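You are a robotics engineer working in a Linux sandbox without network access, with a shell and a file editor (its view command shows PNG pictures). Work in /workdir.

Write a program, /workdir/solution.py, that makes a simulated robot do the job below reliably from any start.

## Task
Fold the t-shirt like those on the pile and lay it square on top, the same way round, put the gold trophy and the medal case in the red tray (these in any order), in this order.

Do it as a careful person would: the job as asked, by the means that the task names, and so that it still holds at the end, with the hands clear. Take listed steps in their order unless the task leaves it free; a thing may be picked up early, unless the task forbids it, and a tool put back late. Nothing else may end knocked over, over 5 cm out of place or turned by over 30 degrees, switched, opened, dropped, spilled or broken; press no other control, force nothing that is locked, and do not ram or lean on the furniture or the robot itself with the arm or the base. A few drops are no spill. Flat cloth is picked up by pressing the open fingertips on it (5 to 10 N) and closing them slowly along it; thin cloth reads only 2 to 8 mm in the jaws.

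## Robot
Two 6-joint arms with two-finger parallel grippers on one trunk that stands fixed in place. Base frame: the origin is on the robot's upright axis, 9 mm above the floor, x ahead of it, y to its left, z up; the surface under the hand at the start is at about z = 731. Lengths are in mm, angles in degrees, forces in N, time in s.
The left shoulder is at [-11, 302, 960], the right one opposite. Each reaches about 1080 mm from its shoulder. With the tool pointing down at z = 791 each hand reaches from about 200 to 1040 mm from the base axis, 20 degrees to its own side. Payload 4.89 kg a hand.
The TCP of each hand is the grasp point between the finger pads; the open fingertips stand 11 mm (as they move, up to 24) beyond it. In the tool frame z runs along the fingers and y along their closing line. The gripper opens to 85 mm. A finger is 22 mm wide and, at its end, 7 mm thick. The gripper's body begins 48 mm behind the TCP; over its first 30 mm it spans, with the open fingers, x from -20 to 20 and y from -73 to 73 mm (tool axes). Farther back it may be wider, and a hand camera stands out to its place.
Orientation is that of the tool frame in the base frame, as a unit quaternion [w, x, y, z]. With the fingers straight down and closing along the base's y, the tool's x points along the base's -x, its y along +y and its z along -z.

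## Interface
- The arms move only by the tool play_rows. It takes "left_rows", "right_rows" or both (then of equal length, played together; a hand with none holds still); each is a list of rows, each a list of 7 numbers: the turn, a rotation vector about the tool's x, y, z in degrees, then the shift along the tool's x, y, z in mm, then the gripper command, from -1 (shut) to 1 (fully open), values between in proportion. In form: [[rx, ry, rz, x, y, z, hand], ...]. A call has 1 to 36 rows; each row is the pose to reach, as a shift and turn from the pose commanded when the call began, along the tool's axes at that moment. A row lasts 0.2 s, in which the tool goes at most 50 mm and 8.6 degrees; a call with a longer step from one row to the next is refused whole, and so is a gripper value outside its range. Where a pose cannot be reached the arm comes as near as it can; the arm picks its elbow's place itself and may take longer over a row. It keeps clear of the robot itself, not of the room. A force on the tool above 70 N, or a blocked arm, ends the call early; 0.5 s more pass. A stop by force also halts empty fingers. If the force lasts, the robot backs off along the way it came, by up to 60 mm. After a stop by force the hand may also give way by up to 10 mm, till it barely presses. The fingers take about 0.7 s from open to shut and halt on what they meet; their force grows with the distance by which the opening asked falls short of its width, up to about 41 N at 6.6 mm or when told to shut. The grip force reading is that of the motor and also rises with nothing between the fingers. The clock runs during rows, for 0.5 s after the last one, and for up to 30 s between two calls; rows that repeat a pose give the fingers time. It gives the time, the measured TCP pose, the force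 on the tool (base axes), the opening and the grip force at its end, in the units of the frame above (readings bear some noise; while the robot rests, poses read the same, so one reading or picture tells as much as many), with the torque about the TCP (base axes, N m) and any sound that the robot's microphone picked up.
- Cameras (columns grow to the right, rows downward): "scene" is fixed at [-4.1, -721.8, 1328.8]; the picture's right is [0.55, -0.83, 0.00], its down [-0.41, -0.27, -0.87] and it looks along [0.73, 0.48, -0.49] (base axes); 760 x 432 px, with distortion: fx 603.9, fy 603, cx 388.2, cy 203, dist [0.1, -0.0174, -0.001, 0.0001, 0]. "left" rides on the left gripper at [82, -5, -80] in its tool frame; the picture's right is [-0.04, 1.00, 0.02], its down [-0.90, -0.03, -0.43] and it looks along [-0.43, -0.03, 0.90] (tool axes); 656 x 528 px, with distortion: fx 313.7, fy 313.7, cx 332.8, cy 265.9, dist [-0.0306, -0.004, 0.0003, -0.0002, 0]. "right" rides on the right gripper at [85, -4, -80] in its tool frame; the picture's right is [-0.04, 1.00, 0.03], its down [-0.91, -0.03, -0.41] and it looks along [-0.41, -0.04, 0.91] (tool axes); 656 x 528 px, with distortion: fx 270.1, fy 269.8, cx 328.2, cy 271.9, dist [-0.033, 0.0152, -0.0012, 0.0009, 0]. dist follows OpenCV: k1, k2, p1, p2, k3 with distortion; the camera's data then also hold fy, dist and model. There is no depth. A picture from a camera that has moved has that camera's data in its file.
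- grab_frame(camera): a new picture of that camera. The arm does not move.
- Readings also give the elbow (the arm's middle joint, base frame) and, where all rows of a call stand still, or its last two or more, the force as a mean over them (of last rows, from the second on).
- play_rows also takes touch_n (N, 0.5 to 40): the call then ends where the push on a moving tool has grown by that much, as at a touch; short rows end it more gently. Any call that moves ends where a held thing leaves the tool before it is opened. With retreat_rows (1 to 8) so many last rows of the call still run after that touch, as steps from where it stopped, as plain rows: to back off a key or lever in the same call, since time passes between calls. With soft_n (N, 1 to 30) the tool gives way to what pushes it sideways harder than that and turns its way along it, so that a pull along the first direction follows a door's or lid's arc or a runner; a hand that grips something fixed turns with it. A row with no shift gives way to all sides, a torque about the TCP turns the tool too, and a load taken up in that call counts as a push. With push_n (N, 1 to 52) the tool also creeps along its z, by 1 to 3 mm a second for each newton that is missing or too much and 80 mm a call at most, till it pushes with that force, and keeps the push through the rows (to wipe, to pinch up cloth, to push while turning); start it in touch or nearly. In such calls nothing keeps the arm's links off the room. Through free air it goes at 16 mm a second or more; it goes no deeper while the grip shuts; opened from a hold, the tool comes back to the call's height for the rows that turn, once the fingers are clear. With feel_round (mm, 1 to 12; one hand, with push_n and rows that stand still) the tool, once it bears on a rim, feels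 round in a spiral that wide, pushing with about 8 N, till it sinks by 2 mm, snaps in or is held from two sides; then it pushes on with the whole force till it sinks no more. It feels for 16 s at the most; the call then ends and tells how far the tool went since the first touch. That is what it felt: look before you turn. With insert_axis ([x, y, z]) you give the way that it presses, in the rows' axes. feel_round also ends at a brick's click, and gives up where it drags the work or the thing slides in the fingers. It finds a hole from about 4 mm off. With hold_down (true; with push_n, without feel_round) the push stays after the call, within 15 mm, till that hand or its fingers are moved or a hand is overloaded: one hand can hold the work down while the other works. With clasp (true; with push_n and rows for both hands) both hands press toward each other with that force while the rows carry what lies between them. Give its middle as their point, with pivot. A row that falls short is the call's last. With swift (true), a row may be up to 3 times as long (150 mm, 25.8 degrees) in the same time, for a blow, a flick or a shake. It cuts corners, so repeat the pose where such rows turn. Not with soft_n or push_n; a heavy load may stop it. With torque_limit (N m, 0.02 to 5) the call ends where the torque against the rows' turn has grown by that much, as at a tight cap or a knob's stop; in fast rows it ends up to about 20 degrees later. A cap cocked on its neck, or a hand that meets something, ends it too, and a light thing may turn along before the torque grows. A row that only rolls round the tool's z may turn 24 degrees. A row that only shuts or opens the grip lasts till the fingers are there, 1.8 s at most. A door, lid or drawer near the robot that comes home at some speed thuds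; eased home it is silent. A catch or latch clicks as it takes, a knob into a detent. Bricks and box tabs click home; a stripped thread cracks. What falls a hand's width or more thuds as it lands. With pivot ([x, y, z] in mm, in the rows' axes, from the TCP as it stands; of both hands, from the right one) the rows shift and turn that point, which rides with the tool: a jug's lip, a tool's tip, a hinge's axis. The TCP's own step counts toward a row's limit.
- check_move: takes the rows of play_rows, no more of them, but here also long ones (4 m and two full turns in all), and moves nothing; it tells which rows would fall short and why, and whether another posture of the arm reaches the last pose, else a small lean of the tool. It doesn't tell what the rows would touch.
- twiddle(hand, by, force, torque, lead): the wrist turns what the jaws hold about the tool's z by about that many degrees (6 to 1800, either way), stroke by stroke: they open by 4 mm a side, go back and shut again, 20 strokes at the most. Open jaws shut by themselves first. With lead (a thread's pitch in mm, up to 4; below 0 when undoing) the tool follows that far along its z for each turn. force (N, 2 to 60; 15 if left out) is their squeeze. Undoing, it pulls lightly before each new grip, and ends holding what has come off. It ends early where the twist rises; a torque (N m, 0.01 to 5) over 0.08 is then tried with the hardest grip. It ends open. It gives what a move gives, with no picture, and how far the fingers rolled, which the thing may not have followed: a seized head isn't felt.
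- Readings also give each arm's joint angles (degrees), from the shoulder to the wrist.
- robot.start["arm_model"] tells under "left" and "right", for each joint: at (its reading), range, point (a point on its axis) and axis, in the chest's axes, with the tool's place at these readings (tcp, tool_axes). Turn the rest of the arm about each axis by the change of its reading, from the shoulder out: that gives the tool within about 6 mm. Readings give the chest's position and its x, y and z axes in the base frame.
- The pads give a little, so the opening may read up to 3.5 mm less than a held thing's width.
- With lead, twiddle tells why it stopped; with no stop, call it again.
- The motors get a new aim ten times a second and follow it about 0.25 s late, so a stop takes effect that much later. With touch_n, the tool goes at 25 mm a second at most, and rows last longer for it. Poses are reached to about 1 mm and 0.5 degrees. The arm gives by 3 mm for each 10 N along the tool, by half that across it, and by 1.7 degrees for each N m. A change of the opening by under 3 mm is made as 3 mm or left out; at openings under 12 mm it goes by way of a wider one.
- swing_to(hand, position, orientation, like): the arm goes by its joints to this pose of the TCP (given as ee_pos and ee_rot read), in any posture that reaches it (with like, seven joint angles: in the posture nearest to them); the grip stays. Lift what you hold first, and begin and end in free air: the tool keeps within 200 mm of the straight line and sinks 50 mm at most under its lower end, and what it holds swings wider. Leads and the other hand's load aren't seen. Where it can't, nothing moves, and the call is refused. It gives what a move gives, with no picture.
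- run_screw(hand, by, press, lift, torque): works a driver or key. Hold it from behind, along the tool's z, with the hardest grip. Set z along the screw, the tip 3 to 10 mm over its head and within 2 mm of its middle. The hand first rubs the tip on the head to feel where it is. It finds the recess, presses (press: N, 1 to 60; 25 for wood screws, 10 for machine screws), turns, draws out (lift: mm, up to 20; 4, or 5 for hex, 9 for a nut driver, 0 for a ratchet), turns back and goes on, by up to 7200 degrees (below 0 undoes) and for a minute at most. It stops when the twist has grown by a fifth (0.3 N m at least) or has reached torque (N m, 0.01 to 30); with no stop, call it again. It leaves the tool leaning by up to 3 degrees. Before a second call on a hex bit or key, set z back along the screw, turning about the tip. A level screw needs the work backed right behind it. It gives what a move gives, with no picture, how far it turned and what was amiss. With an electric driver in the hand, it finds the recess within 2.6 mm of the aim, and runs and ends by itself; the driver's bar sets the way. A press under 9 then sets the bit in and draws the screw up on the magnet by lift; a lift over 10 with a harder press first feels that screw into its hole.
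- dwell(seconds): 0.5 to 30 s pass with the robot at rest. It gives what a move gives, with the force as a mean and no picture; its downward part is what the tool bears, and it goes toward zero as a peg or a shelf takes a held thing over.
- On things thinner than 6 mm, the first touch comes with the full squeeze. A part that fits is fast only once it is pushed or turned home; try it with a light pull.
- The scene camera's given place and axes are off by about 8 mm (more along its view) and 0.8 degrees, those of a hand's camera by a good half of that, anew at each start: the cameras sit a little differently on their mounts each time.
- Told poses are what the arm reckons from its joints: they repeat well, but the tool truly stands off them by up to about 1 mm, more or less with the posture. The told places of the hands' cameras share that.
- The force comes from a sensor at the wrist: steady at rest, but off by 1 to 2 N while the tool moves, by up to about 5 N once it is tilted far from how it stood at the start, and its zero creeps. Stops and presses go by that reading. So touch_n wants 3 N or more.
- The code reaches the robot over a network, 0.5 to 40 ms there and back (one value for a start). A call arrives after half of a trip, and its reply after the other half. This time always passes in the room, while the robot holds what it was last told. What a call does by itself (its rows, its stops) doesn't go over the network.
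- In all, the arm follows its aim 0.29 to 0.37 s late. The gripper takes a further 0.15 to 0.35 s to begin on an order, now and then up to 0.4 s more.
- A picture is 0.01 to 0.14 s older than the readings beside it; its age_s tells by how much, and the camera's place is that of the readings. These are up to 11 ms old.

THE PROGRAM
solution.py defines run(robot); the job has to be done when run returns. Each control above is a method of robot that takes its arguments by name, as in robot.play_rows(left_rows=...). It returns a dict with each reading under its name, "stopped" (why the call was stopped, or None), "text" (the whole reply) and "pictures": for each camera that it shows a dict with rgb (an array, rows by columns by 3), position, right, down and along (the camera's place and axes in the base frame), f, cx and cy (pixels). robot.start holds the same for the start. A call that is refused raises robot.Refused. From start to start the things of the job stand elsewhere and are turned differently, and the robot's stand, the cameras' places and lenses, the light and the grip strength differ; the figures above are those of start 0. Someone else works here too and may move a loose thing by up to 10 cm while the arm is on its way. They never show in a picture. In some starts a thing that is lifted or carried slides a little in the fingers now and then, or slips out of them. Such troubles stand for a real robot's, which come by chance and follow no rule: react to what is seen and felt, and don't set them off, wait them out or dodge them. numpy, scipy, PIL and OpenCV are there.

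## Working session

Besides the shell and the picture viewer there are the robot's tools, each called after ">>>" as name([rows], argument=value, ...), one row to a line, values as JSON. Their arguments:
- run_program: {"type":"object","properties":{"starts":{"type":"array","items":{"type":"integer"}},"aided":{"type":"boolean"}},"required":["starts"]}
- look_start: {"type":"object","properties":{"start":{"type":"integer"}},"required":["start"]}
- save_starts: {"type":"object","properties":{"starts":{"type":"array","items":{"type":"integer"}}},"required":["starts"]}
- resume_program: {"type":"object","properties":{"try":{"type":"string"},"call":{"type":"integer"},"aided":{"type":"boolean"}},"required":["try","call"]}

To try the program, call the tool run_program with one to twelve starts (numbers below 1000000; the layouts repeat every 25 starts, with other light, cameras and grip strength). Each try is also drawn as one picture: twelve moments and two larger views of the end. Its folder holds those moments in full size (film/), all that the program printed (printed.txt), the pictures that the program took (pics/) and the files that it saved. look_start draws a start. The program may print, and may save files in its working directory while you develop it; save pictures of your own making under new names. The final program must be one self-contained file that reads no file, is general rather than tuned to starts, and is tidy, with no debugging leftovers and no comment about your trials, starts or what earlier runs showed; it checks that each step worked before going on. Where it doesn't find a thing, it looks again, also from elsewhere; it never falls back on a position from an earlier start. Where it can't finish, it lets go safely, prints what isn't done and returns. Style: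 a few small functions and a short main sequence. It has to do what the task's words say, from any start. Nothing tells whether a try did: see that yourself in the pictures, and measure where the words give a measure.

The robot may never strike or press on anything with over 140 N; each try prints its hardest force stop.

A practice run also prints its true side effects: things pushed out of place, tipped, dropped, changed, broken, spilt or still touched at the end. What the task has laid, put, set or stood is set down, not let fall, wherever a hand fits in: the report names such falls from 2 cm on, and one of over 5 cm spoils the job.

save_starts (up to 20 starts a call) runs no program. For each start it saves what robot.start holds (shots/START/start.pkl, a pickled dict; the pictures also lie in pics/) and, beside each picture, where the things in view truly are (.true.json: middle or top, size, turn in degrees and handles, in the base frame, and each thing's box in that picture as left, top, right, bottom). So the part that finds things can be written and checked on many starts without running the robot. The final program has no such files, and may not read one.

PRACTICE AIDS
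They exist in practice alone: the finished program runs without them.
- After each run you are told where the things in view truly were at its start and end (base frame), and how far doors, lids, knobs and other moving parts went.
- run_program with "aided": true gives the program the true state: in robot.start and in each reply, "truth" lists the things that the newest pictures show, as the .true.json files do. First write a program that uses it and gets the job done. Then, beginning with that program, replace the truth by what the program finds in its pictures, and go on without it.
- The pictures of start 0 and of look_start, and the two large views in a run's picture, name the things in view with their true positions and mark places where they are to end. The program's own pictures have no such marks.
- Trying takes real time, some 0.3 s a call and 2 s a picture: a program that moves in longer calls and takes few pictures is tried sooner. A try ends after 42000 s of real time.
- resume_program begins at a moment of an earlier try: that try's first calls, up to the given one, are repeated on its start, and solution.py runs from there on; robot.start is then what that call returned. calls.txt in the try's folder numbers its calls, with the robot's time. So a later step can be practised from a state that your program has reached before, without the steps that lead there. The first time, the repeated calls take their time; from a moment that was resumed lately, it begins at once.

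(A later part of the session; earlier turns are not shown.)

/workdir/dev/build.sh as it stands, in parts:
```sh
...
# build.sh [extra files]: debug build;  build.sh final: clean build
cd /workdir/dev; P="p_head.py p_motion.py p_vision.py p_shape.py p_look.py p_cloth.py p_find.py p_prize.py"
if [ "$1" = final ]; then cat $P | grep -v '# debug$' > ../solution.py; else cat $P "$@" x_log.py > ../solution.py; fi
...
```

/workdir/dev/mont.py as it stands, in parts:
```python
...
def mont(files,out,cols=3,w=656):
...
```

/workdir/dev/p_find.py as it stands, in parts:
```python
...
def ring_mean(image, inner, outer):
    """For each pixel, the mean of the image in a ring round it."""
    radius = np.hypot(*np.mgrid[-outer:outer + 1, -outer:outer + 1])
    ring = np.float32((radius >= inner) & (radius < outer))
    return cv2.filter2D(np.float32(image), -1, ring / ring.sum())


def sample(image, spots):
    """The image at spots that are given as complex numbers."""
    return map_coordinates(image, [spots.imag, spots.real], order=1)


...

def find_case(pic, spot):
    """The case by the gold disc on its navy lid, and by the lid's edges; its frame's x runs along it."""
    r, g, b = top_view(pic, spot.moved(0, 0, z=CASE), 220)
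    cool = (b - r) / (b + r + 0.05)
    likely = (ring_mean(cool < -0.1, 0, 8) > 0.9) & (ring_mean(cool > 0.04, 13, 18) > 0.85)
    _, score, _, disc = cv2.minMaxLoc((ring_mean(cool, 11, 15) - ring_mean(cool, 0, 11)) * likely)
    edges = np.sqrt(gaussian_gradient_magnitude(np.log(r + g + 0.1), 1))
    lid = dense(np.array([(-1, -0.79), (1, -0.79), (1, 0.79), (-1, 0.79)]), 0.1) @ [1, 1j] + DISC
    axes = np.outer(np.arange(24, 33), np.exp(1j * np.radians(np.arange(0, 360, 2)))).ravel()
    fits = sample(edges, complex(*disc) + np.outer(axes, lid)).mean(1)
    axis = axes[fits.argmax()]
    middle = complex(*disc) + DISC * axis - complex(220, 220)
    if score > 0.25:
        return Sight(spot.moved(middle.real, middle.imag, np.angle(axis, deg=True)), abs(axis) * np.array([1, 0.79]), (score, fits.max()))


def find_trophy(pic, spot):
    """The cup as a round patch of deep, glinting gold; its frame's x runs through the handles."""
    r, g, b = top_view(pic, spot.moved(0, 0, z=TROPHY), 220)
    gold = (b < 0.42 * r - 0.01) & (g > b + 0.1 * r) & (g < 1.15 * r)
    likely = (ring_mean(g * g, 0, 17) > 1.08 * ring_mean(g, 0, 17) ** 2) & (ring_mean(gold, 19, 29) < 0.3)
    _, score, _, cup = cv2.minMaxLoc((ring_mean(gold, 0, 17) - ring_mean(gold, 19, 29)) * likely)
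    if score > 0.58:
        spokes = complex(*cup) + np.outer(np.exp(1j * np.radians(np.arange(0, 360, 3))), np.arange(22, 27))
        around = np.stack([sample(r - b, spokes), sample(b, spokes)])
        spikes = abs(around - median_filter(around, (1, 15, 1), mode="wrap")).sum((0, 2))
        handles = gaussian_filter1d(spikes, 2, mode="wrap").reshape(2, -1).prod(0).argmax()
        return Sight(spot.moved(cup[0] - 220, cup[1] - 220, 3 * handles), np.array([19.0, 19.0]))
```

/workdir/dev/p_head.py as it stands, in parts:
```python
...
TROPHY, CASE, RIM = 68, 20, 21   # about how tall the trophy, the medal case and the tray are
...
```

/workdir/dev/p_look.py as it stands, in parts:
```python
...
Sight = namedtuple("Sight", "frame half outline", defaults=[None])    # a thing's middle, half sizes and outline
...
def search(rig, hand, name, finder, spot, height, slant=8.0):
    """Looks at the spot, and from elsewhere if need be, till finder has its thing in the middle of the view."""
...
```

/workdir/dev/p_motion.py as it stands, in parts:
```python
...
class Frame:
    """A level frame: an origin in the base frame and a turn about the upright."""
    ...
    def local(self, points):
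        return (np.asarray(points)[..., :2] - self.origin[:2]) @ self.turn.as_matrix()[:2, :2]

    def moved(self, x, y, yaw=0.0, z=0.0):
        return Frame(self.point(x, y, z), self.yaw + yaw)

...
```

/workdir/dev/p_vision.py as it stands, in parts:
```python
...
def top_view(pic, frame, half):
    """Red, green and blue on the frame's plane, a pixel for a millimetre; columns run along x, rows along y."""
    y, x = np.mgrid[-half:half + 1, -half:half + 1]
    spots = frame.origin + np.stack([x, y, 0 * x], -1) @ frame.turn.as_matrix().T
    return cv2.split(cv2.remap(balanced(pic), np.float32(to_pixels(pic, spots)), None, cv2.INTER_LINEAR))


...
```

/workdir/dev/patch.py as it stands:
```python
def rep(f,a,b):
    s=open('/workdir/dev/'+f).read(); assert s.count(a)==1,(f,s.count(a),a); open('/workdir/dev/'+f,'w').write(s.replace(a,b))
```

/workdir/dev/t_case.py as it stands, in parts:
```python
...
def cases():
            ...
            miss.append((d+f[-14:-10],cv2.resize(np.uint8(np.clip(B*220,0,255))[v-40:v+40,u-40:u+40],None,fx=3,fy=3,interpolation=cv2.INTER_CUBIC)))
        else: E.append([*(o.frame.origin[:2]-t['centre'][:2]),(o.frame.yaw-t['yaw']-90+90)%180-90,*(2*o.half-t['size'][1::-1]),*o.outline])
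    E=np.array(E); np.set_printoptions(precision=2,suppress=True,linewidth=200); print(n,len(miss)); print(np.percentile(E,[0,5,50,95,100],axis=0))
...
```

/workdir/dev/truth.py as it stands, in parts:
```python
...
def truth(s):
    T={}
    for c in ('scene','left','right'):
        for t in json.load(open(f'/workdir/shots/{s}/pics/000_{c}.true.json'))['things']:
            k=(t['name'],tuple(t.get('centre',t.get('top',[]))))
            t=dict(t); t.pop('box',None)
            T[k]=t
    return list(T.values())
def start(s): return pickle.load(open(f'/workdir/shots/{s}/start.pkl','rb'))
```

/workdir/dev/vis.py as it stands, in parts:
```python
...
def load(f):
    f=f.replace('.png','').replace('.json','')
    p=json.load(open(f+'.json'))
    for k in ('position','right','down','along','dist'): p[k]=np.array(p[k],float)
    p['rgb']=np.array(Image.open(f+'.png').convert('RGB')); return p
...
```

```bash
cd /workdir/dev && sed -i "s/^DISC = [0-9.]* /DISC = 0.18 /" p_head.py; python3 t_case.py | sed -E 's/np.float32|array//g; s/([0-9]\.[0-9][0-9])[0-9]+/\1/g' | awk 'NR%3==0'
```

```text
005_start1 014 MISS [0.66 0.66 0.74] 0.56 226
005_start17 006 MISS [0.47 0.47 0.61] 0.64 296
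005_start17 014 MISS [0.57 0.58 0.8 ] 0.7 221
005_start18 012 MISS [0.94 0.83 0.72] 0.4 242
005_start2 010 MISS [1.28 1.29 1.34] 0.52 291
005_start20 006 MISS [0.7  0.72 0.9 ] 0.63 300
005_start21 010 MISS [0.58 0.61 0.74] 0.62 298
005_start3 006 MISS [0.34 0.37 0.52] 0.73 305
005_start3 014 MISS [0.44 0.45 0.54] 0.61 228
012_start1 100 MISS [0.9  0.91 1.02] 0.57 275
012_start1 119 MISS [0.34 0.38 0.56] 0.78 330
012_start13 114 MISS [0.32 0.35 0.54] 0.8 360
012_start17 095 MISS [0.35 0.38 0.59] 0.82 359
012_start17 110 MISS [0.34 0.37 0.6 ] 0.84 362
012_start17 116 MISS [0.34 0.38 0.59] 0.82 361
012_start3 099 MISS [0.27 0.3  0.48] 0.85 290
012_start3 116 MISS [0.29 0.33 0.51] 0.83 366
012_start9 116 (([ -5.30, -11.23]), (0.34, (0.35))) [0.31 0.36 0.52] 0.78 398
015_start14 106 (([ 1.65, -6.48]), (0.44, (0.38))) [0.52 0.54 0.65] 0.62 343
015_start18 099 (([ 2.66, -9.67 ]), (0.57, (0.41))) [0.68 0.68 0.76] 0.56 217
015_start18 114 (([ -1.33, -12.67 ]), (0.61, (0.45))) [0.91 0.87 0.75] 0.42 337
015_start2 101 MISS [0.45 0.48 0.63] 0.67 327
015_start2 112 MISS [0.52 0.55 0.65] 0.6 265
015_start2 122 MISS [0.41 0.43 0.55] 0.66 325
015_start7 102 (([-6.43,  1.78 ]), (0.56, (0.43))) [0.41 0.42 0.54] 0.65 371
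015_start9 127 (([ -6.30, -11.23]), (0.35, (0.36))) [0.3  0.34 0.52] 0.8 395
017_start29 093 (([-4.79,  4.47]), (0.40, (0.36))) [0.27 0.29 0.46] 0.82 279
017_start29 111 (([-8.86, -1.36]), (0.38, (0.41))) [0.46 0.46 0.6 ] 0.66 284
017_start29 127 (([-6.02,  0.56]), (0.37, (0.44))) [0.36 0.4  0.59] 0.78 293
017_start33 091 (([ 6.55, -2.54 ]), (0.36, (0.41))) [0.42 0.43 0.5 ] 0.6 285
017_start33 106 (([ 6.39, -3.60]), (0.35, (0.39))) [0.44 0.47 0.56] 0.61 366
017_start33 113 (([ 6.39, -3.60]), (0.35, (0.40))) [0.39 0.42 0.55] 0.68 366
017_start36 092 (([-0.84, -8.50]), (0.45, (0.37))) [0.5  0.53 0.62] 0.6 279
017_start36 107 (([-0.84, -8.50]), (0.45, (0.37))) [0.5  0.54 0.65] 0.62 278
017_start40 090 (([ 5.47, -7.86]), (0.35, (0.38))) [0.8  0.78 0.69] 0.44 363
017_start40 096 (([ 1.37, -7.50]), (0.48, (0.40))) [0.37 0.37 0.55] 0.73 194
017_start40 111 (([ 4.47, -9.86]), (0.40, (0.41))) [1.05 0.96 0.67] 0.34 339
017_start47 092 MISS [0.93 0.95 1.08] 0.57 278
017_start47 107 MISS [0.92 0.95 1.09] 0.58 280
017_start47 114 MISS [0.29 0.33 0.57] 0.91 299
215 122
 [ 0.46 -1.28  0.   -2.   -1.34  0.43  0.39]
```

```bash
cd /workdir/dev && python3 - <<'E'
from t_case import *
out=[];seen={}
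for d,f,p,t,z,uv in cases():
    v=np.array(t['centre'])-p['position']; ob=np.degrees(np.arctan2(np.hypot(*v[:2]),-v[2]))
    if 25<ob<38 and d not in seen:
        seen[d]=1
        r,g,b=top_view(p,Frame([*t['centre'][:2],z+20],t['yaw']+90),45); cool=(b-r)/(b+r+0.05)
        _,sc,_,c=cv2.minMaxLoc((ring_mean(cool,13,18)-ring_mean(cool,0,11))*np.pad(np.ones((41,41)),25))
        prof=[sample(cool,complex(*c)+k*np.exp(1j*np.arange(0,6.28,.1))).mean() for k in (4,8,9,10,11,12,13,14,15,16,18,20)]
        print(d,np.round(t['size']),np.round(prof,2))
        out.append((d,np.uint8(np.clip(np.dstack([r,g,b])*220,0,255))))
mont(out,'/workdir/v/m.jpg',8,180)
E
```

```text
005_start1 [46. 59. 19.] [-0.49 -0.49 -0.49 -0.48 -0.44 -0.32 -0.13  0.17  0.34  0.38  0.36  0.3 ]
005_start3 [47. 60. 22.] [-0.54 -0.53 -0.51 -0.47 -0.42 -0.34 -0.23 -0.1   0.05  0.17  0.27  0.25]
005_start9 [43. 55. 21.] [-0.37 -0.37 -0.36 -0.33 -0.27 -0.18 -0.05  0.09  0.18  0.21  0.2   0.17]
010_start0 [43. 55. 21.] [-0.46 -0.45 -0.42 -0.37 -0.3  -0.19 -0.06  0.09  0.2   0.25  0.25  0.21]
012_start1 [46. 59. 19.] [-0.4  -0.39 -0.39 -0.36 -0.31 -0.22 -0.11  0.03  0.15  0.22  0.23  0.19]
012_start13 [44. 56. 19.] [-0.45 -0.44 -0.42 -0.37 -0.3  -0.21 -0.09  0.05  0.16  0.22  0.23  0.21]
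012_start17 [45. 58. 19.] [-0.55 -0.55 -0.55 -0.53 -0.47 -0.37 -0.21  0.01  0.18  0.26  0.28  0.25]
012_start3 [47. 60. 22.] [-0.55 -0.54 -0.52 -0.47 -0.41 -0.33 -0.23 -0.09  0.06  0.19  0.28  0.27]
012_start6 [44. 56. 19.] [-0.55 -0.54 -0.52 -0.46 -0.37 -0.25 -0.09  0.09  0.22  0.27  0.26  0.21]
012_start9 [43. 55. 21.] [-0.4  -0.39 -0.38 -0.35 -0.29 -0.18 -0.02  0.14  0.23  0.25  0.24  0.2 ]
015_start14 [43. 54. 20.] [-0.45 -0.44 -0.4  -0.33 -0.24 -0.13  0.02  0.14  0.2   0.21  0.19  0.16]
015_start18 [43. 54. 22.] [-0.53 -0.53 -0.51 -0.44 -0.33 -0.18  0.02  0.18  0.24  0.24  0.21  0.16]
015_start2 [48. 61. 21.] [-0.36 -0.36 -0.35 -0.33 -0.3  -0.24 -0.16 -0.06  0.06  0.14  0.19  0.17]
015_start20 [46. 58. 22.] [-0.53 -0.52 -0.5  -0.45 -0.37 -0.24 -0.06  0.13  0.25  0.29  0.29  0.24]
015_start7 [41. 52. 21.] [-0.54 -0.51 -0.47 -0.4  -0.28 -0.11  0.1   0.27  0.36  0.38  0.31  0.21]
015_start9 [43. 55. 21.] [-0.39 -0.39 -0.38 -0.35 -0.29 -0.18 -0.02  0.14  0.23  0.25  0.23  0.2 ]
017_start29 [46. 58. 21.] [-0.49 -0.49 -0.47 -0.43 -0.35 -0.24 -0.1   0.06  0.18  0.23  0.24  0.2 ]
017_start33 [43. 55. 21.] [-0.42 -0.4  -0.38 -0.34 -0.26 -0.16 -0.02  0.11  0.18  0.2   0.16  0.11]
017_start35 [41. 53. 20.] [-0.57 -0.55 -0.5  -0.43 -0.31 -0.15  0.05  0.23  0.31  0.34  0.31  0.22]
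017_start36 [41. 52. 22.] [-0.44 -0.44 -0.42 -0.36 -0.22 -0.    0.21  0.28  0.29  0.28  0.23  0.16]
017_start40 [44. 56. 20.] [-0.41 -0.41 -0.4  -0.36 -0.29 -0.19 -0.04  0.11  0.2   0.22  0.2   0.15]
017_start44 [41. 52. 21.] [-0.55 -0.5  -0.44 -0.36 -0.27 -0.14 -0.    0.13  0.22  0.26  0.23  0.18]
017_start47 [47. 60. 21.] [-0.55 -0.55 -0.55 -0.53 -0.48 -0.38 -0.23 -0.02  0.18  0.28  0.29  0.25]
017_start48 [41. 52. 21.] [-0.45 -0.42 -0.37 -0.3  -0.2  -0.06  0.1   0.22  0.27  0.27  0.23  0.14]
```

View /workdir/v/m.jpg

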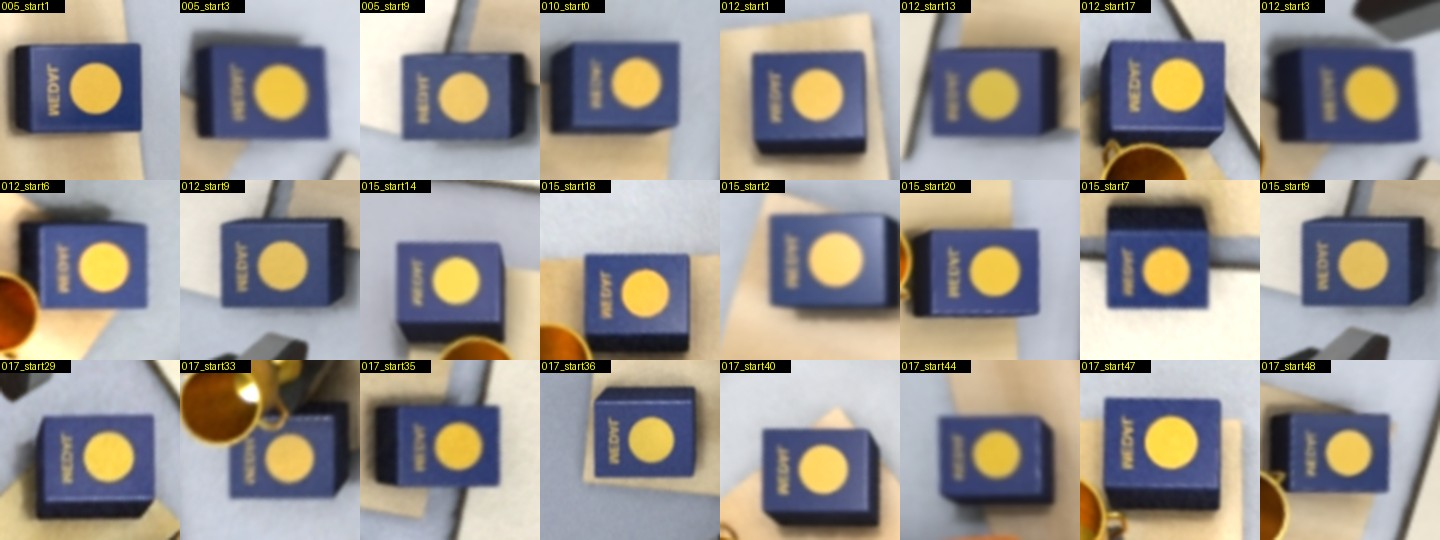

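```bash
cd /workdir/dev && python3 - <<'E'
from patch import rep
rep('p_find.py','(ring_mean(cool < -0.1, 0, 8) > 0.9) & (ring_mean(cool > 0.04, 13, 18) > 0.85)','(ring_mean(cool < -0.1, 0, 9) > 0.9) & (ring_mean(cool > 0.03, 15, 20) > 0.75)')
rep('p_find.py','(ring_mean(cool, 11, 15) - ring_mean(cool, 0, 11))','(ring_mean(cool, 13, 18) - ring_mean(cool, 0, 13))')
rep('t_case.py','>6:','>14:')
E
sed -i "s/^DISC = [0-9.]* /DISC = 0.16 /" p_head.py; python3 t_case.py | sed -E 's/np.float32|array//g; s/([0-9]\.[0-9][0-9])[0-9]+/\1/g'
```

```text
005_start1 006 MISS [1.19 1.2  1.28] 0.54 296
005_start1 010 MISS [1.09 1.09 1.17] 0.54 294
005_start18 006 MISS [0.89 0.86 0.86] 0.49 300
005_start18 010 MISS [0.67 0.65 0.66] 0.51 304
005_start18 012 MISS [0.94 0.83 0.72] 0.4 242
005_start2 010 MISS [1.28 1.29 1.34] 0.52 291
005_start2 012 MISS [1.31 1.33 1.4 ] 0.53 282
005_start2 014 MISS [1.31 1.32 1.4 ] 0.53 279
005_start20 012 MISS [1.09 1.11 1.26] 0.57 236
005_start21 006 MISS [1.09 1.09 1.14] 0.53 296
005_start21 012 MISS [0.92 0.94 1.03] 0.55 237
012_start1 100 MISS [0.9  0.91 1.02] 0.57 275
012_start1 117 MISS [0.93 0.93 1.03] 0.55 275
015_start18 097 MISS [0.9  0.8  0.73] 0.43 277
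015_start18 112 MISS [0.88 0.8  0.75] 0.44 278
015_start2 103 MISS [0.52 0.57 0.73] 0.68 267
015_start2 107 MISS [1.05 1.1  1.24] 0.57 195
015_start2 120 MISS [0.52 0.57 0.74] 0.68 267
017_start35 104 MISS [0.95 1.   1.19] 0.61 274
017_start36 105 (([ -1.14, -18.15]), (0.48, (0.39))) [0.56 0.58 0.7 ] 0.61 359
017_start36 111 (([ -1.14, -19.15]), (0.48, (0.40))) [0.57 0.59 0.7 ] 0.6 358
017_start40 092 MISS [0.66 0.66 0.72] 0.55 275
017_start40 094 MISS [0.68 0.69 0.8 ] 0.59 272
017_start40 109 MISS [0.74 0.74 0.79] 0.54 275
017_start47 092 MISS [0.93 0.95 1.08] 0.57 278
017_start47 107 MISS [0.92 0.95 1.09] 0.58 280
215 26
[[ -9.   -12.71 -88.    -7.    -5.08   0.27   0.29]
 [ -6.06  -9.71  -2.    -4.    -3.34   0.36   0.34]
 [  0.41  -1.31   0.    -2.    -1.34   0.55   0.4 ]
 [  4.98   4.65   2.     0.     0.82   0.72   0.46]
 [  6.74   8.93  90.     2.     2.4    0.84   0.49]]
```

```bash
cd /workdir/dev && cat > t_case2.py <<'E'
from t_case import *
out=[]
for d,f,p,t,z,uv in cases():
    v=np.array(t['centre'])-p['position']; ob=np.degrees(np.arctan2(np.hypot(*v[:2]),-v[2]))
    o=find_case(p,Frame([*t['centre'][:2],z],0))
    if o and abs((o.frame.yaw-t['yaw']-90+180)%360-180)>4:
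        print(d,f[-13:],round(ob),(o.frame.yaw-t['yaw']-90+180)%360-180,np.round(o.outline,2))
        out.append((d,np.uint8(np.clip(np.dstack(top_view(p,o.frame.moved(0,0,z=20),45))*220,0,255))))
n=0
for d in sorted(glob.glob('/workdir/runs/01[0257]*')):
    s=int(re.search(r'start(\d+)',d)[1]); T=truth(s%25); g=lambda n:[t for t in T if t['name']==n][0]; z=g('cream folding board')['foot_top_z'][1]
    for f in sorted(glob.glob(d+'/pics/*right.png'))[3:30]:
        p=load(f); o=find_case(p,Frame([*g('small prize board')['centre'][:2],z],0).moved(0,50))
        if o:
            a=np.hypot(*(o.frame.origin-g('medal case')['centre'])[:2]); b=np.hypot(*(o.frame.origin-g('red tray')['centre'])[:2]); n+=b<55
            if a>22 and b>55:
                print('FP?',f[14:],round(a),round(b),np.round(o.outline,2)); out.append((f[14:],np.uint8(np.clip(np.dstack(top_view(p,o.frame.moved(0,0,z=20),45))*220,0,255))))
print(n); mont(out[:40],'/workdir/v/m.jpg',10,150)
E
python3 t_case2.py
```

```text
005_start1 012_right.png 30 -180.0 [0.73 0.48]
005_start1 014_right.png 9 178.0 [0.36 0.34]
005_start13 006_right.png 11 -179.0 [0.58 0.35]
005_start13 010_right.png 20 -179.0 [0.48 0.36]
005_start13 012_right.png 16 -179.0 [0.72 0.4 ]
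005_start13 014_right.png 7 -179.0 [0.78 0.48]
005_start17 006_right.png 17 179.0 [0.55 0.43]
005_start17 010_right.png 24 179.0 [0.63 0.44]
005_start17 012_right.png 16 -179.00000000000003 [0.46 0.46]
005_start17 014_right.png 10 -179.00000000000003 [0.44 0.44]
005_start18 014_right.png 10 179.0 [0.56 0.37]
005_start2 006_right.png 11 -179.0 [0.33 0.31]
005_start20 006_right.png 16 -179.0 [0.27 0.4 ]
005_start20 010_right.png 24 179.0 [0.52 0.4 ]
005_start20 014_right.png 10 179.0 [0.34 0.39]
005_start21 010_right.png 23 -176.0 [0.33 0.4 ]
005_start21 014_right.png 11 -180.0 [0.27 0.39]
005_start23 006_right.png 16 179.0 [0.48 0.36]
005_start23 012_right.png 15 -177.0 [0.44 0.35]
005_start23 014_right.png 6 -179.00000000000003 [0.31 0.33]
005_start3 006_right.png 19 -179.0 [0.54 0.33]
005_start3 010_right.png 26 -179.0 [0.54 0.37]
005_start3 012_right.png 18 -179.0 [0.58 0.35]
005_start3 014_right.png 10 -179.0 [0.55 0.35]
005_start6 006_right.png 18 178.0 [0.63 0.38]
005_start6 012_right.png 15 178.0 [0.64 0.4 ]
005_start6 014_right.png 10 178.0 [0.37 0.36]
005_start9 007_right.png 19 179.0 [0.49 0.38]
005_start9 010_right.png 28 -179.0 [0.47 0.41]
005_start9 013_right.png 18 179.0 [0.51 0.39]
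005_start9 015_right.png 10 -179.0 [0.49 0.43]
010_start0 095_right.png 37 -179.0 [0.55 0.38]
010_start0 097_right.png 23 179.0 [0.52 0.39]
010_start0 113_right.png 33 179.0 [0.53 0.36]
010_start0 115_right.png 23 179.0 [0.53 0.39]
010_start0 117_right.png 40 -179.0 [0.57 0.37]
010_start0 119_right.png 33 -179.0 [0.53 0.35]
012_start1 098_right.png 28 178.0 [0.48 0.43]
012_start1 102_right.png 15 -180.0 [0.53 0.4 ]
012_start1 104_right.png 5 -180.0 [0.66 0.48]
012_start1 115_right.png 28 178.0 [0.45 0.45]
012_start1 119_right.png 36 178.0 [0.57 0.45]
012_start1 121_right.png 28 178.0 [0.44 0.41]
012_start13 099_right.png 21 -179.0 [0.53 0.37]
012_start13 101_right.png 23 -179.0 [0.56 0.39]
012_start13 116_right.png 21 -179.0 [0.54 0.36]
012_start13 119_right.png 40 -179.0 [0.57 0.4 ]
012_start17 095_right.png 33 179.0 [0.65 0.42]
012_start17 097_right.png 21 179.0 [0.64 0.44]
012_start17 099_right.png 36 179.0 [0.72 0.42]
012_start17 110_right.png 34 179.0 [0.65 0.42]
012_start17 112_right.png 21 179.0 [0.63 0.43]
012_start17 114_right.png 42 69.0 [0.84 0.49]
012_start17 116_right.png 34 179.0 [0.65 0.43]
012_start3 095_right.png 35 177.0 [0.56 0.32]
012_start3 097_right.png 28 177.0 [0.6  0.33]
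012_start3 099_right.png 22 179.0 [0.6  0.33]
012_start3 112_right.png 37 -179.0 [0.56 0.35]
012_start3 114_right.png 28 177.0 [0.6  0.34]
012_start3 116_right.png 43 -179.0 [0.6  0.34]
012_start3 118_right.png 37 -179.0 [0.56 0.34]
012_start6 102_right.png 36 -179.99999999999997 [0.64 0.37]
012_start6 104_right.png 25 -179.99999999999997 [0.62 0.36]
012_start6 106_right.png 20 -179.99999999999997 [0.6  0.37]
012_start6 108_right.png 27 178.0 [0.79 0.43]
012_start6 119_right.png 36 -179.99999999999997 [0.63 0.36]
012_start6 121_right.png 25 -179.99999999999997 [0.62 0.36]
012_start6 126_right.png 36 178.0 [0.63 0.37]
012_start9 116_right.png 40 -179.0 [0.51 0.37]
012_start9 118_right.png 30 -179.0 [0.53 0.42]
012_start9 120_right.png 22 179.0 [0.51 0.44]
012_start9 133_right.png 39 179.0 [0.52 0.4 ]
012_start9 135_right.png 30 -179.0 [0.53 0.41]
012_start9 137_right.png 46 179.0 [0.54 0.46]
012_start9 139_right.png 39 179.0 [0.51 0.39]
012_start9 146_right.png 37 -179.0 [0.59 0.39]
012_start9 148_right.png 35 -91.0 [0.44 0.33]
015_start14 087_right.png 36 -179.0 [0.51 0.37]
015_start14 089_right.png 24 179.0 [0.53 0.42]
015_start14 091_right.png 34 179.0 [0.61 0.45]
015_start14 096_right.png 54 179.0 [0.59 0.39]
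015_start14 102_right.png 33 -179.0 [0.49 0.38]
015_start14 104_right.png 24 179.0 [0.53 0.41]
015_start14 106_right.png 41 179.0 [0.54 0.4 ]
015_start14 109_right.png 33 -179.0 [0.51 0.38]
015_start18 095_right.png 29 179.0 [0.62 0.44]
015_start18 099_right.png 26 179.0 [0.66 0.45]
015_start18 110_right.png 29 179.0 [0.56 0.45]
015_start18 114_right.png 37 179.0 [0.74 0.46]
015_start18 116_right.png 29 179.0 [0.55 0.45]
015_start18 118_right.png 32 179.0 [0.67 0.38]
015_start2 101_right.png 24 179.0 [0.3  0.35]
015_start2 112_right.png 49 177.0 [0.67 0.44]
015_start2 118_right.png 28 177.0 [0.39 0.36]
015_start2 122_right.png 36 179.0 [0.5  0.44]
015_start2 124_right.png 28 177.0 [0.4  0.37]
015_start20 097_right.png 31 179.0 [0.65 0.39]
015_start20 099_right.png 17 -179.0 [0.48 0.39]
015_start20 101_right.png 14 179.0 [0.62 0.43]
015_start20 112_right.png 31 179.0 [0.66 0.4 ]
015_start20 114_right.png 17 -179.0 [0.47 0.38]
015_start20 116_right.png 38 179.0 [0.75 0.44]
015_start20 119_right.png 31 179.0 [0.65 0.39]
015_start20 121_right.png 36 177.0 [0.63 0.37]
015_start7 087_right.png 39 -178.0 [0.74 0.43]
015_start7 089_right.png 23 -178.0 [0.53 0.44]
015_start7 102_right.png 36 -178.0 [0.71 0.41]
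015_start7 104_right.png 24 -178.0 [0.54 0.44]
015_start7 108_right.png 36 -178.0 [0.72 0.42]
015_start7 111_right.png 39 -180.0 [0.56 0.36]
015_start7 115_right.png 29 -180.0 [0.62 0.39]
015_start7 117_right.png 35 92.0 [0.53 0.36]
015_start9 103_right.png 40 -179.0 [0.5  0.39]
015_start9 105_right.png 30 -179.0 [0.53 0.41]
015_start9 107_right.png 22 -179.0 [0.51 0.42]
015_start9 120_right.png 39 -179.0 [0.52 0.37]
015_start9 122_right.png 30 -179.0 [0.53 0.41]
015_start9 124_right.png 46 -179.0 [0.53 0.43]
015_start9 127_right.png 39 -179.0 [0.51 0.38]
015_start9 133_right.png 37 -179.0 [0.59 0.41]
015_start9 135_right.png 35 -179.0 [0.44 0.33]
017_start29 089_right.png 33 178.0 [0.57 0.42]
017_start29 091_right.png 21 178.0 [0.56 0.4 ]
017_start29 093_right.png 19 -180.0 [0.59 0.39]
017_start29 096_right.png 31 178.0 [0.61 0.42]
017_start29 107_right.png 33 178.0 [0.58 0.41]
017_start29 109_right.png 20 178.0 [0.57 0.41]
017_start29 111_right.png 21 178.0 [0.55 0.4 ]
017_start29 113_right.png 19 178.0 [0.58 0.39]
017_start29 116_right.png 38 178.0 [0.66 0.42]
017_start29 120_right.png 40 178.0 [0.67 0.4 ]
017_start29 124_right.png 26 -180.0 [0.62 0.4 ]
017_start29 127_right.png 26 178.0 [0.55 0.47]
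017_start29 131_right.png 38 178.0 [0.65 0.45]
017_start29 133_right.png 32 178.0 [0.58 0.42]
017_start33 089_right.png 35 178.0 [0.48 0.38]
017_start33 091_right.png 24 178.0 [0.48 0.42]
017_start33 093_right.png 17 -180.0 [0.55 0.38]
017_start33 095_right.png 32 -176.0 [0.5  0.34]
017_start33 106_right.png 35 -180.0 [0.49 0.41]
017_start33 108_right.png 24 -180.0 [0.5  0.42]
017_start33 110_right.png 42 -180.0 [0.55 0.43]
017_start33 113_right.png 35 -180.0 [0.49 0.42]
017_start33 119_right.png 31 -88.0 [0.59 0.37]
017_start33 122_right.png 36 -90.00000000000003 [0.5  0.29]
017_start35 099_right.png 35 -179.0 [0.71 0.4 ]
017_start35 101_right.png 18 -179.0 [0.3  0.41]
017_start35 106_right.png 15 -179.0 [0.71 0.4 ]
017_start35 116_right.png 31 -179.0 [0.64 0.39]
017_start35 119_right.png 18 -179.0 [0.3 0.4]
017_start35 121_right.png 40 179.0 [0.74 0.42]
017_start35 123_right.png 32 -179.0 [0.64 0.39]
017_start36 092_right.png 21 -180.0 [0.5  0.39]
017_start36 094_right.png 29 -178.0 [0.58 0.39]
017_start36 107_right.png 21 -180.0 [0.5  0.38]
017_start36 109_right.png 42 -180.0 [0.55 0.43]
017_start40 090_right.png 33 -180.0 [0.51 0.45]
017_start40 096_right.png 8 -180.0 [0.64 0.45]
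017_start40 107_right.png 30 -180.0 [0.45 0.45]
017_start40 111_right.png 38 178.0 [0.58 0.43]
017_start40 114_right.png 30 -180.0 [0.46 0.46]
017_start44 087_right.png 31 178.0 [0.59 0.39]
017_start44 089_right.png 20 178.0 [0.57 0.38]
017_start44 093_right.png 31 178.0 [0.53 0.39]
017_start44 104_right.png 31 178.0 [0.56 0.4 ]
017_start44 106_right.png 20 178.0 [0.57 0.38]
017_start44 109_right.png 37 178.0 [0.59 0.42]
017_start44 111_right.png 31 178.0 [0.57 0.4 ]
017_start44 124_right.png 45 178.0 [0.61 0.41]
017_start47 090_right.png 33 -180.0 [0.66 0.45]
017_start47 094_right.png 18 -180.0 [0.63 0.42]
017_start47 105_right.png 29 -180.0 [0.58 0.46]
017_start47 109_right.png 38 -180.0 [0.73 0.48]
017_start47 111_right.png 30 -180.0 [0.59 0.42]
017_start47 114_right.png 31 -180.0 [0.61 0.41]
017_start48 097_right.png 33 -179.00000000000003 [0.55 0.4 ]
017_start48 099_right.png 20 179.0 [0.48 0.39]
017_start48 101_right.png 18 179.0 [0.46 0.4 ]
017_start48 108_right.png 54 179.0 [0.52 0.41]
017_start48 114_right.png 33 -179.00000000000003 [0.55 0.4 ]
017_start48 116_right.png 20 -179.00000000000003 [0.48 0.38]
017_start48 119_right.png 41 -179.00000000000003 [0.64 0.39]
017_start48 121_right.png 33 -179.00000000000003 [0.55 0.39]
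017_start48 127_right.png 29 -179.00000000000003 [0.54 0.4 ]
017_start48 138_right.png 44 179.0 [0.57 0.4 ]
017_start48 140_right.png 32 179.0 [0.52 0.41]
FP? 017_start47/pics/118_right.png 52 131 [0.56 0.32]
FP? 017_start47/pics/120_right.png 58 126 [0.48 0.4 ]
FP? 017_start47/pics/122_right.png 56 127 [0.59 0.39]
FP? 017_start47/pics/124_right.png 58 126 [0.6 0.4]
FP? 017_start47/pics/127_right.png 57 126 [0.71 0.4 ]
FP? 017_start47/pics/131_right.png 58 126 [0.47 0.41]
FP? 017_start47/pics/133_right.png 58 126 [0.59 0.38]
FP? 017_start47/pics/135_right.png 58 126 [0.6 0.4]
FP? 017_start47/pics/138_right.png 57 126 [0.71 0.4 ]
FP? 017_start47/pics/142_right.png 58 126 [0.47 0.41]
FP? 017_start47/pics/144_right.png 57 126 [0.59 0.41]
FP? 017_start47/pics/146_right.png 56 127 [0.6  0.39]
FP? 017_start47/pics/149_right.png 57 126 [0.71 0.41]
FP? 017_start47/pics/153_right.png 58 126 [0.47 0.41]
61
```

View /workdir/v/m.jpg

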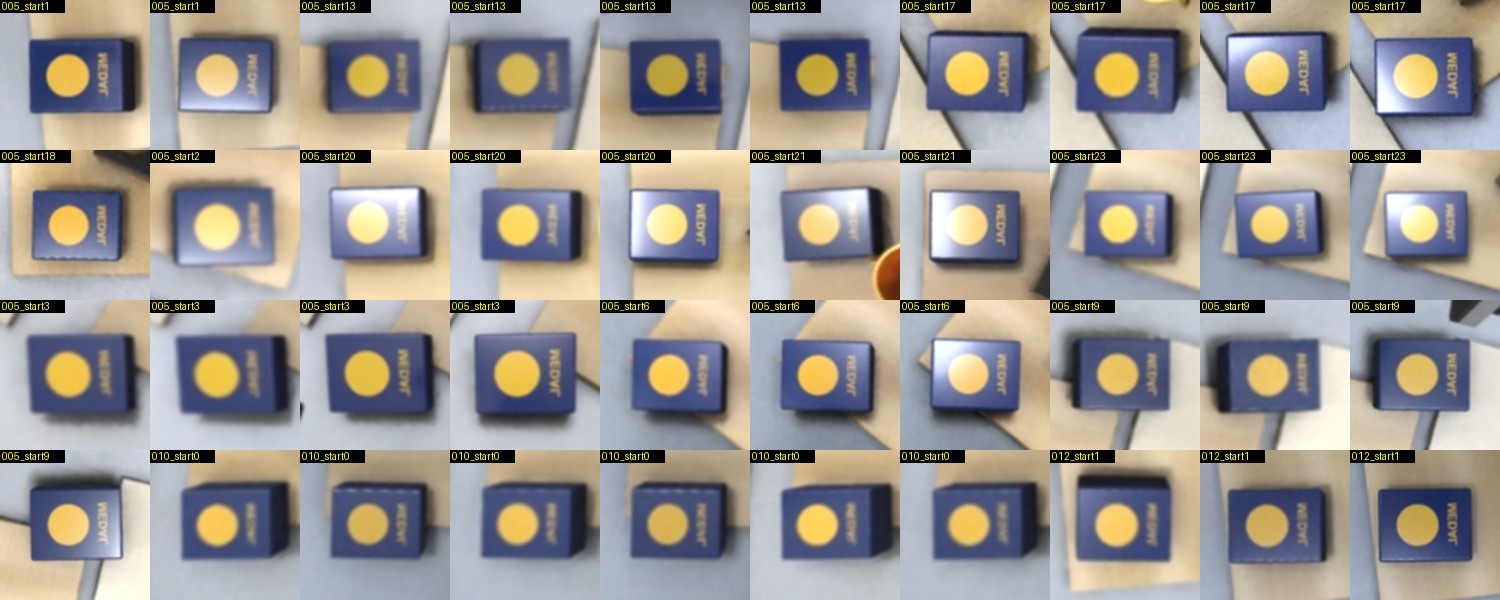

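```bash
cd /workdir/dev && sed -i "s/-90+180)%360-180)>4/+90+180)%360-180)>5/; s/^for d in sorted(glob.glob('\/workdir\/runs\/01\[0257\]\*')):/for d in []:/; s/m.jpg',10,150/m.jpg',6,240/" t_case2.py && python3 t_case2.py
```

```text
012_start13 097_right.png 33 -1.0 [0.52 0.34]
012_start13 114_right.png 33 -1.0 [0.52 0.35]
012_start13 121_right.png 33 -1.0 [0.52 0.35]
012_start17 114_right.png 42 69.0 [0.84 0.49]
012_start9 148_right.png 35 -91.0 [0.44 0.33]
015_start7 117_right.png 35 92.0 [0.53 0.36]
017_start33 119_right.png 31 -88.0 [0.59 0.37]
017_start33 122_right.png 36 -90.00000000000003 [0.5  0.29]
017_start36 105_right.png 34 0.0 [0.49 0.4 ]
017_start36 111_right.png 34 0.0 [0.49 0.41]
0
```

View /workdir/v/m.jpg

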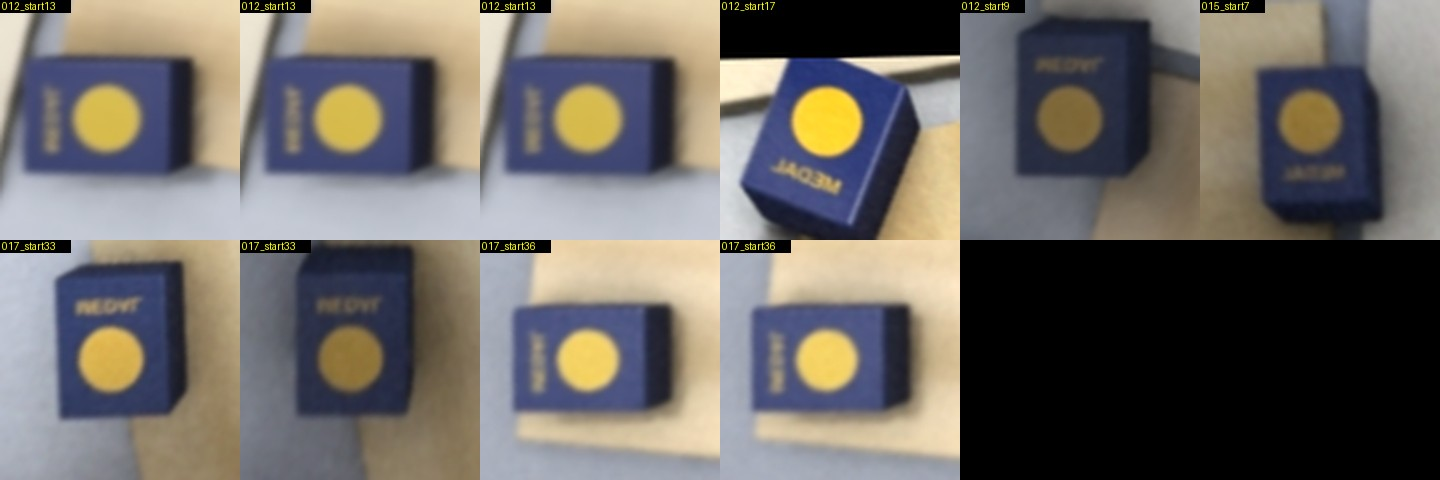

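```bash
cd /workdir/dev && python3 - <<'E'
s=open('p_find.py').read()
a=s.index('def find_case'); b=s.index('def find_trophy')
s=s[:a]+'''def find_case(pic, spot):
    """The case by the gold disc on its navy lid, and by its edges round that; its frame's x runs along it."""
    r, g, b = top_view(pic, spot.moved(0, 0, z=CASE), 220)
    cool = (b - r) / (b + r + 0.05)
    likely = (ring_mean(cool < -0.1, 0, 9) > 0.9) & (ring_mean(cool > 0.03, 15, 20) > 0.75)
    _, score, _, (column, row) = cv2.minMaxLoc((ring_mean(cool, 13, 18) - ring_mean(cool, 0, 13)) * likely)
    if score > 0.25:
        disc = spot.moved(column - 220, row - 220)
        foot = complex(*disc.local(pic["position"])) * CASE / (pic["position"][2] - disc.origin[2])
        sides = np.repeat([1, 1j, -1, -1j], 15)
        square = sides * (1 + 1j * np.tile(np.linspace(-0.9, 0.9, 15), 4))
        axes = np.outer(np.arange(24, 33), np.exp(1j * np.radians(np.arange(0, 360, 2)))).reshape(-1, 1)
        lids = complex(column, row) + axes * (square.real + DISC + 1j * CASE_WIDTH * square.imag)
        feet = lids + foot * ((axes * sides / foot).real > 0)
        edges = np.sqrt(gaussian_gradient_magnitude(np.log(r + g + 0.1), 1))
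        axis = axes[(sample(edges, lids) + sample(edges, feet)).sum(1).argmax(), 0]
        middle = disc.moved(0, 0, np.angle(axis, deg=True)).moved(DISC * abs(axis), 0)
        return Sight(middle, abs(axis) * np.array([1, CASE_WIDTH]))


'''+s[b:]
open('p_find.py','w').write(s)
from patch import rep
rep('p_head.py','''DISC = 0.16                       # how far the disc on the case's lid is off its middle, in half lengths
''','''CASE_WIDTH = 0.79                # the case's width as a share of its length
DISC = 0.16                      # how far the disc on its lid is off the middle, as a share of half its length
''')
rep('t_case.py',",*o.outline])","])")
rep('t_case2.py',",np.round(o.outline,2))\n        out",")\n        out")
E
python3 t_case2.py; python3 t_case.py | tail -6
```

```text
012_start17 114_right.png 42 -111.0
017_start48 108_right.png 54 37.0
0
215 24
[[ -8.24 -12.71  -3.    -7.    -5.08]
 [ -5.8   -9.72  -2.    -4.    -3.5 ]
 [  0.54  -1.19   0.    -2.    -1.76]
 [  4.99   4.65   2.     0.     0.82]
 [  6.74   9.15  69.     4.     3.24]]
```

```bash
cd /workdir/runs && cat 017_start47/printed.txt | cut -c1-400 | tail -8; cat 01*/log.txt 00*/log.txt | grep -o '!! .*' | sed -E 's/[0-9.-]+/N/g' | cut -c1-110 | sort | uniq -c | sort -rn | head -30
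```

```text
    280 !! stopped in row N (right hand): the force on the tool changed by as much as was asked; the commanded pose no
    202 !! stopped in row N (left hand): the force on the tool changed by as much as was asked; the commanded pose now
     34 !! stops so far: N, the hardest at N N
     23 !! right hand out of reach, approached as far as the arm can: row N (row N: joint N at its end (N is at the sh
      9 !! left hand out of reach, approached as far as the arm can: row N (row N: joint N at its end (N is at the sho
      9 !! hardest press of base, trunk or arm so far: N N !! stops so far: N
      8 !! stopped in row N (left hand): the held thing left the tool; the commanded pose is now the measured one
      7 !! stops so far: N, the hardest at N N !! stopped in row N (right hand): the force on the tool passed its limi
      6 !! left hand out of reach, approached as far as the arm can: row N (row N: the arm would meet the other arm; s
      4 !! stopped in row N (right hand): the held thing left the tool; the commanded pose is now the measured one
      4 !! right hand out of reach, approached as far as the arm can: row N (row N: the arm would meet the robot's bod
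      2 !! the right forearm leant on something, up to N N !! hardest press of base, trunk or arm so far: N N !! stops
      2 !! right hand out of reach, approached as far as the arm can: row N (row N: the arm would meet the other arm; 
      2 !! left hand out of reach, approached as far as the arm can: row N (row N: the arm would meet the robot's body
      1 !! the right wrist leant on something, up to N N !! hardest press of base, trunk or arm so far: N N !! stops s
      1 !! the left forearm leant on something, up to N N !! hardest press of base, trunk or arm so far: N N !! stops 
```

```bash
cd /workdir/runs && grep -H 'held thing left\|leant on' 01*/log.txt 00*/log.txt | cut -c1-200; sed -n 1,200p 017_start36/log.txt | cut -c1-125 | sed -n '68,150p'
```

```text
012_start10/log.txt:#61 t=131.8/1183 l[466.6  33.9 803.6] F-0.7 o85.3 !! stopped in row 4 (left hand): the held thing left the tool; the commanded pose is now the measured one
012_start17/log.txt:#56 t=123.7/1136 l[496.   25.5 806.6] F-0.2 o85.2 !! stopped in row 4 (left hand): the held thing left the tool; the commanded pose is now the measured one
012_start2/log.txt:#52 t=107.2/869 push_n=6 l[881.  327.4 777.2] F3.4 o49.6 r[891.2 174.8 801.2] F1.8 o49.6 !! the right forearm leant on something, up to 64 N !! hardest press of base, trunk or arm s
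012_start2/log.txt:#53 t=114.0/920 l[447.8 299.8 876.9] F-1.3 o22.0 r[456.6 155.4 877.2] F0.8 o22.0 !! the right forearm leant on something, up to 13 N !! hardest press of base, trunk or arm so far: 6
012_start9/log.txt:#63 t=135.3/1236 l[468.8 137.3 811.3] F-0.2 o85.2 !! stopped in row 4 (left hand): the held thing left the tool; the commanded pose is now the measured one
006_start19/log.txt:#32 t=81.0/463 push_n=3 l[588.5  84.1 764.2] F1.9 o85.1 r[446.1  55.9 764.9] F2.6 o85.1 !! the right wrist leant on something, up to 64 N !! hardest press of base, trunk or arm so 
006_start19/log.txt:#33 t=82.5/480 l[588.2  84.2 823.5] F-0.3 o85.1 r[445.9  55.6 824. ] F-0.5 o85.1 !! the left forearm leant on something, up to 6 N !! hardest press of base, trunk or arm so far: 60
007_start10/log.txt:#17 t=30.2/125 l[645.4  13.4 797.9] F-0.7 o30.3 r[287.5 -78.6 796.2] F-0.2 o11.2 !! stopped in row 1 (right hand): the held thing left the tool; the commanded pose is now the measu
007_start10/log.txt:#24 t=43.3/195 l[392.4  15.9 797.7] F-0.7 o30.3 r[ 615.2 -209.1  797.4] F0.5 o11.6 !! stopped in row 1 (right hand): the held thing left the tool; the commanded pose is now the mea
007_start17/log.txt:#17 t=30.8/145 l[590.1 147.8 803.6] F-0.5 o30.0 r[ 670.1 -272.4  801.2] F-1.1 o12.0 !! stopped in row 1 (left hand): the held thing left the tool; the commanded pose is now the mea
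007_start20/log.txt:#17 t=30.2/146 l[728.8 -22.4 800.8] F0.0 o27.6 r[ 320.5 -151.9  795.8] F-0.4 o11.5 !! stopped in row 1 (right hand): the held thing left the tool; the commanded pose is now the mea
007_start6/log.txt:#17 t=30.2/162 l[699.4 403.6 807.3] F-0.4 o11.6 r[767.9 113.  808. ] F0.2 o29.6 !! stopped in row 1 (left hand): the held thing left the tool; the commanded pose is now the measured
007_start6/log.txt:#31 t=56.9/307 l[795.9 309.9 807.5] F-0.2 o11.6 r[547.5 128.1 807.6] F-0.4 o30.0 !! stopped in row 1 (left hand): the held thing left the tool; the commanded pose is now the measure
008_start12/log.txt:#56 t=120.9/1381 l[422.  266.6 861.4] F-0.6 o4.0 r[434.8 121.7 860.1] F-0.6 o0.0 !! stopped in row 4 (right hand): the held thing left the tool; the commanded pose is now the measu
008_start14/log.txt:#46 t=105.5/1108 l[552.4 251.  820.5] F-0.3 o85.1 !! stopped in row 4 (left hand): the held thing left the tool; the commanded pose is now the measured one
008_start16/log.txt:#47 t=106.7/1228 l[563.8 221.8 801.5] F0.0 o85.2 !! stopped in row 4 (left hand): the held thing left the tool; the commanded pose is now the measured one
#60 t=135.5/1094 touch_n=3 r[595.  120.6 764.9] F2.2 o64.3 !! stopped in row 9 (right hand): the force on the tool changed by
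#61 t=137.3/1134 push_n=6 l[548.2 256.  764.1] F5.3 o63.7 r[595.3 120.9 763.5] F5.1 o64.6
#62 t=140.4/1227 push_n=6 l[519.2 244.7 773. ] F5.7 o7.7 r[566.8 110.8 773.4] F6.3 o10.2
#63 t=148.3/1407 l[ 532.2 -132.3  868.4] F0.6 o7.0 r[ 568.6 -270.8  871. ] F-0.5 o9.9
#64 t=151.1/1444 l[ 593.8 -115.3  898.8] F0.2 o22.1 r[ 632.2 -255.2  898.7] F-0.6 o22.1
#65 t=154.6/1451 l[ 519.5  399.4 1030.6] F-0.1 o85.1 r[ 537.4 -206.  1062.1] F-0.7 o85.1
#66 grab_frame right
pile [ 515.1 -210.9  797.8] 14.685119372978786 [220.3 186.7]
end [-110.6  -95.7] [110.   95.3]
#67 t=156.9/1453 l[ 520.4  400.3 1028.9] F0.6 o85.1 r[ 776.4 -222.7  965.1] F0.0 o85.1
#68 grab_frame right
tray [ 741.5 -235.   741.8] 93.7429575920105 [144.2 113.5]
#69 t=158.6/1455 l[ 520.   399.8 1029.3] F0.7 o85.1 r[ 780.9 -132.6  925.6] F0.0 o85.1
#70 grab_frame right
gold trophy [ 727.9 -119.7  741.8] 150.7429575920105 [38. 38.]
#71 t=160.8/1457 r[ 727.4 -119.3  863.5] F0.6 o70.1
#72 grab_frame right
glance [-2.  1.]
#73 t=163.7/1460 touch_n=4 r[ 727.6 -119.7  810. ] F0.2 o70.1
#74 t=166.2/1462 r[ 727.7 -119.7  810.3] F0.5 o33.3
#75 t=168.8/1465 r[ 744.  -269.2  848.5] F-0.6 o33.3
#76 grab_frame right
glance [-0.3 -0.1]
#77 t=172.5/1469 touch_n=4 r[ 743.8 -269.   813.9] F0.1 o33.3
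#78 t=175.2/1470 r[ 743.8 -268.9  813.8] F-0.2 o51.5
#79 t=176.8/1472 r[ 743.1 -268.9  893.7] F-0.5 o51.5
#80 t=178.3/1473 l[ 520.6  399.7 1028.5] F0.0 o85.1 r[ 770.  -232.9  965.5] F-0.5 o85.1
#81 grab_frame right
tray [ 741.3 -234.8  741.8] 93.73193955421448 [143.8 113.7]
#82 t=180.0/1474 l[ 519.2  400.7 1029.4] F0.6 o85.1 r[ 780.8 -131.9  925.2] F-0.1 o85.1
#83 grab_frame right
#84 t=182.1/1476 l[ 520.1  399.8 1028.5] F0.7 o85.1 r[ 790.4 -270.6  925.9] F-0.3 o85.1
#85 grab_frame right
gold trophy [ 744.6 -269.6  741.8] 3.7319395542144775 [38. 38.]
#86 t=183.7/1478 l[ 520.2  400.  1029.3] F-0.9 o85.1 r[ 770.3 -232.   965.2] F-0.3 o85.1
#87 grab_frame right
tray [ 741.2 -235.1  741.8] 93.75274324417114 [143.9 113.3]
#88 t=185.6/1480 l[ 520.2  399.8 1029.3] F0.6 o85.1 r[ 633.1 -142.4  925.6] F-0.2 o85.1
#89 grab_frame right
#90 t=187.9/1483 l[ 519.9  399.9 1028.3] F0.6 o85.1 r[ 669.7 -212.9  925.3] F0.1 o85.1
#91 grab_frame right
#92 t=191.6/1486 l[ 520.3  400.  1029.7] F-0.5 o85.1 r[669.9 -58.1 926.5] F0.3 o85.1
#93 grab_frame right
#94 t=193.3/1487 l[ 519.3  400.5 1028.8] F0.0 o85.1 r[692.6  32.5 925.6] F0.2 o85.1
#95 grab_frame right
medal case [757.5 -45.6 741.8] 87.9549789428711 [47.6 35.9]
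#96 t=195.8/1490 r[757.4 -45.2 815.7] F1.0 o67.8
#97 grab_frame right
glance [0.1 0.8]
#98 t=198.5/1493 touch_n=4 r[757.8 -45.7 767.2] F1.0 o67.8
#99 t=200.7/1495 r[757.7 -45.7 767.3] F0.8 o40.6
#100 t=203.4/1498 r[ 738.9 -201.1  806.7] F-0.2 o40.6
#101 grab_frame right
glance None
#102 t=207.2/1502 touch_n=4 r[ 738.3 -201.3  771.3] F0.7 o40.6 !! stopped in row 15 (right hand): the force on the tool chang
#103 t=209.7/1504 r[ 738.3 -201.3  771.3] F0.2 o59.2
#104 t=211.3/1505 r[ 738.7 -201.6  851.1] F-0.9 o59.2
#105 t=214.8/1508 l[ 519.7  400.3 1028.7] F0.4 o85.1 r[ 770.1 -233.1  965.7] F-0.7 o83.2
#106 grab_frame right
tray [ 741.4 -234.7  741.8] 93.66298246383667 [143.4 113.5]
#107 t=216.7/1509 l[ 520.5  400.  1029.5] F0.3 o85.1 r[ 634.4 -141.7  926.2] F-0.5 o83.2
#108 grab_frame right
#109 t=218.2/1511 l[ 519.8  399.6 1028.7] F0.2 o85.1 r[ 641.5 -208.8  925.5] F0.0 o83.2
#110 grab_frame right
medal case [ 743.  -200.   741.8] 93.66497421264648 [50.9 36.8]
#111 t=220.5/1513 l[ 519.7  400.2 1028.6] F0.7 o85.1 r[ 519.  -398.8 1029.3] F-0.6 o83.2
```

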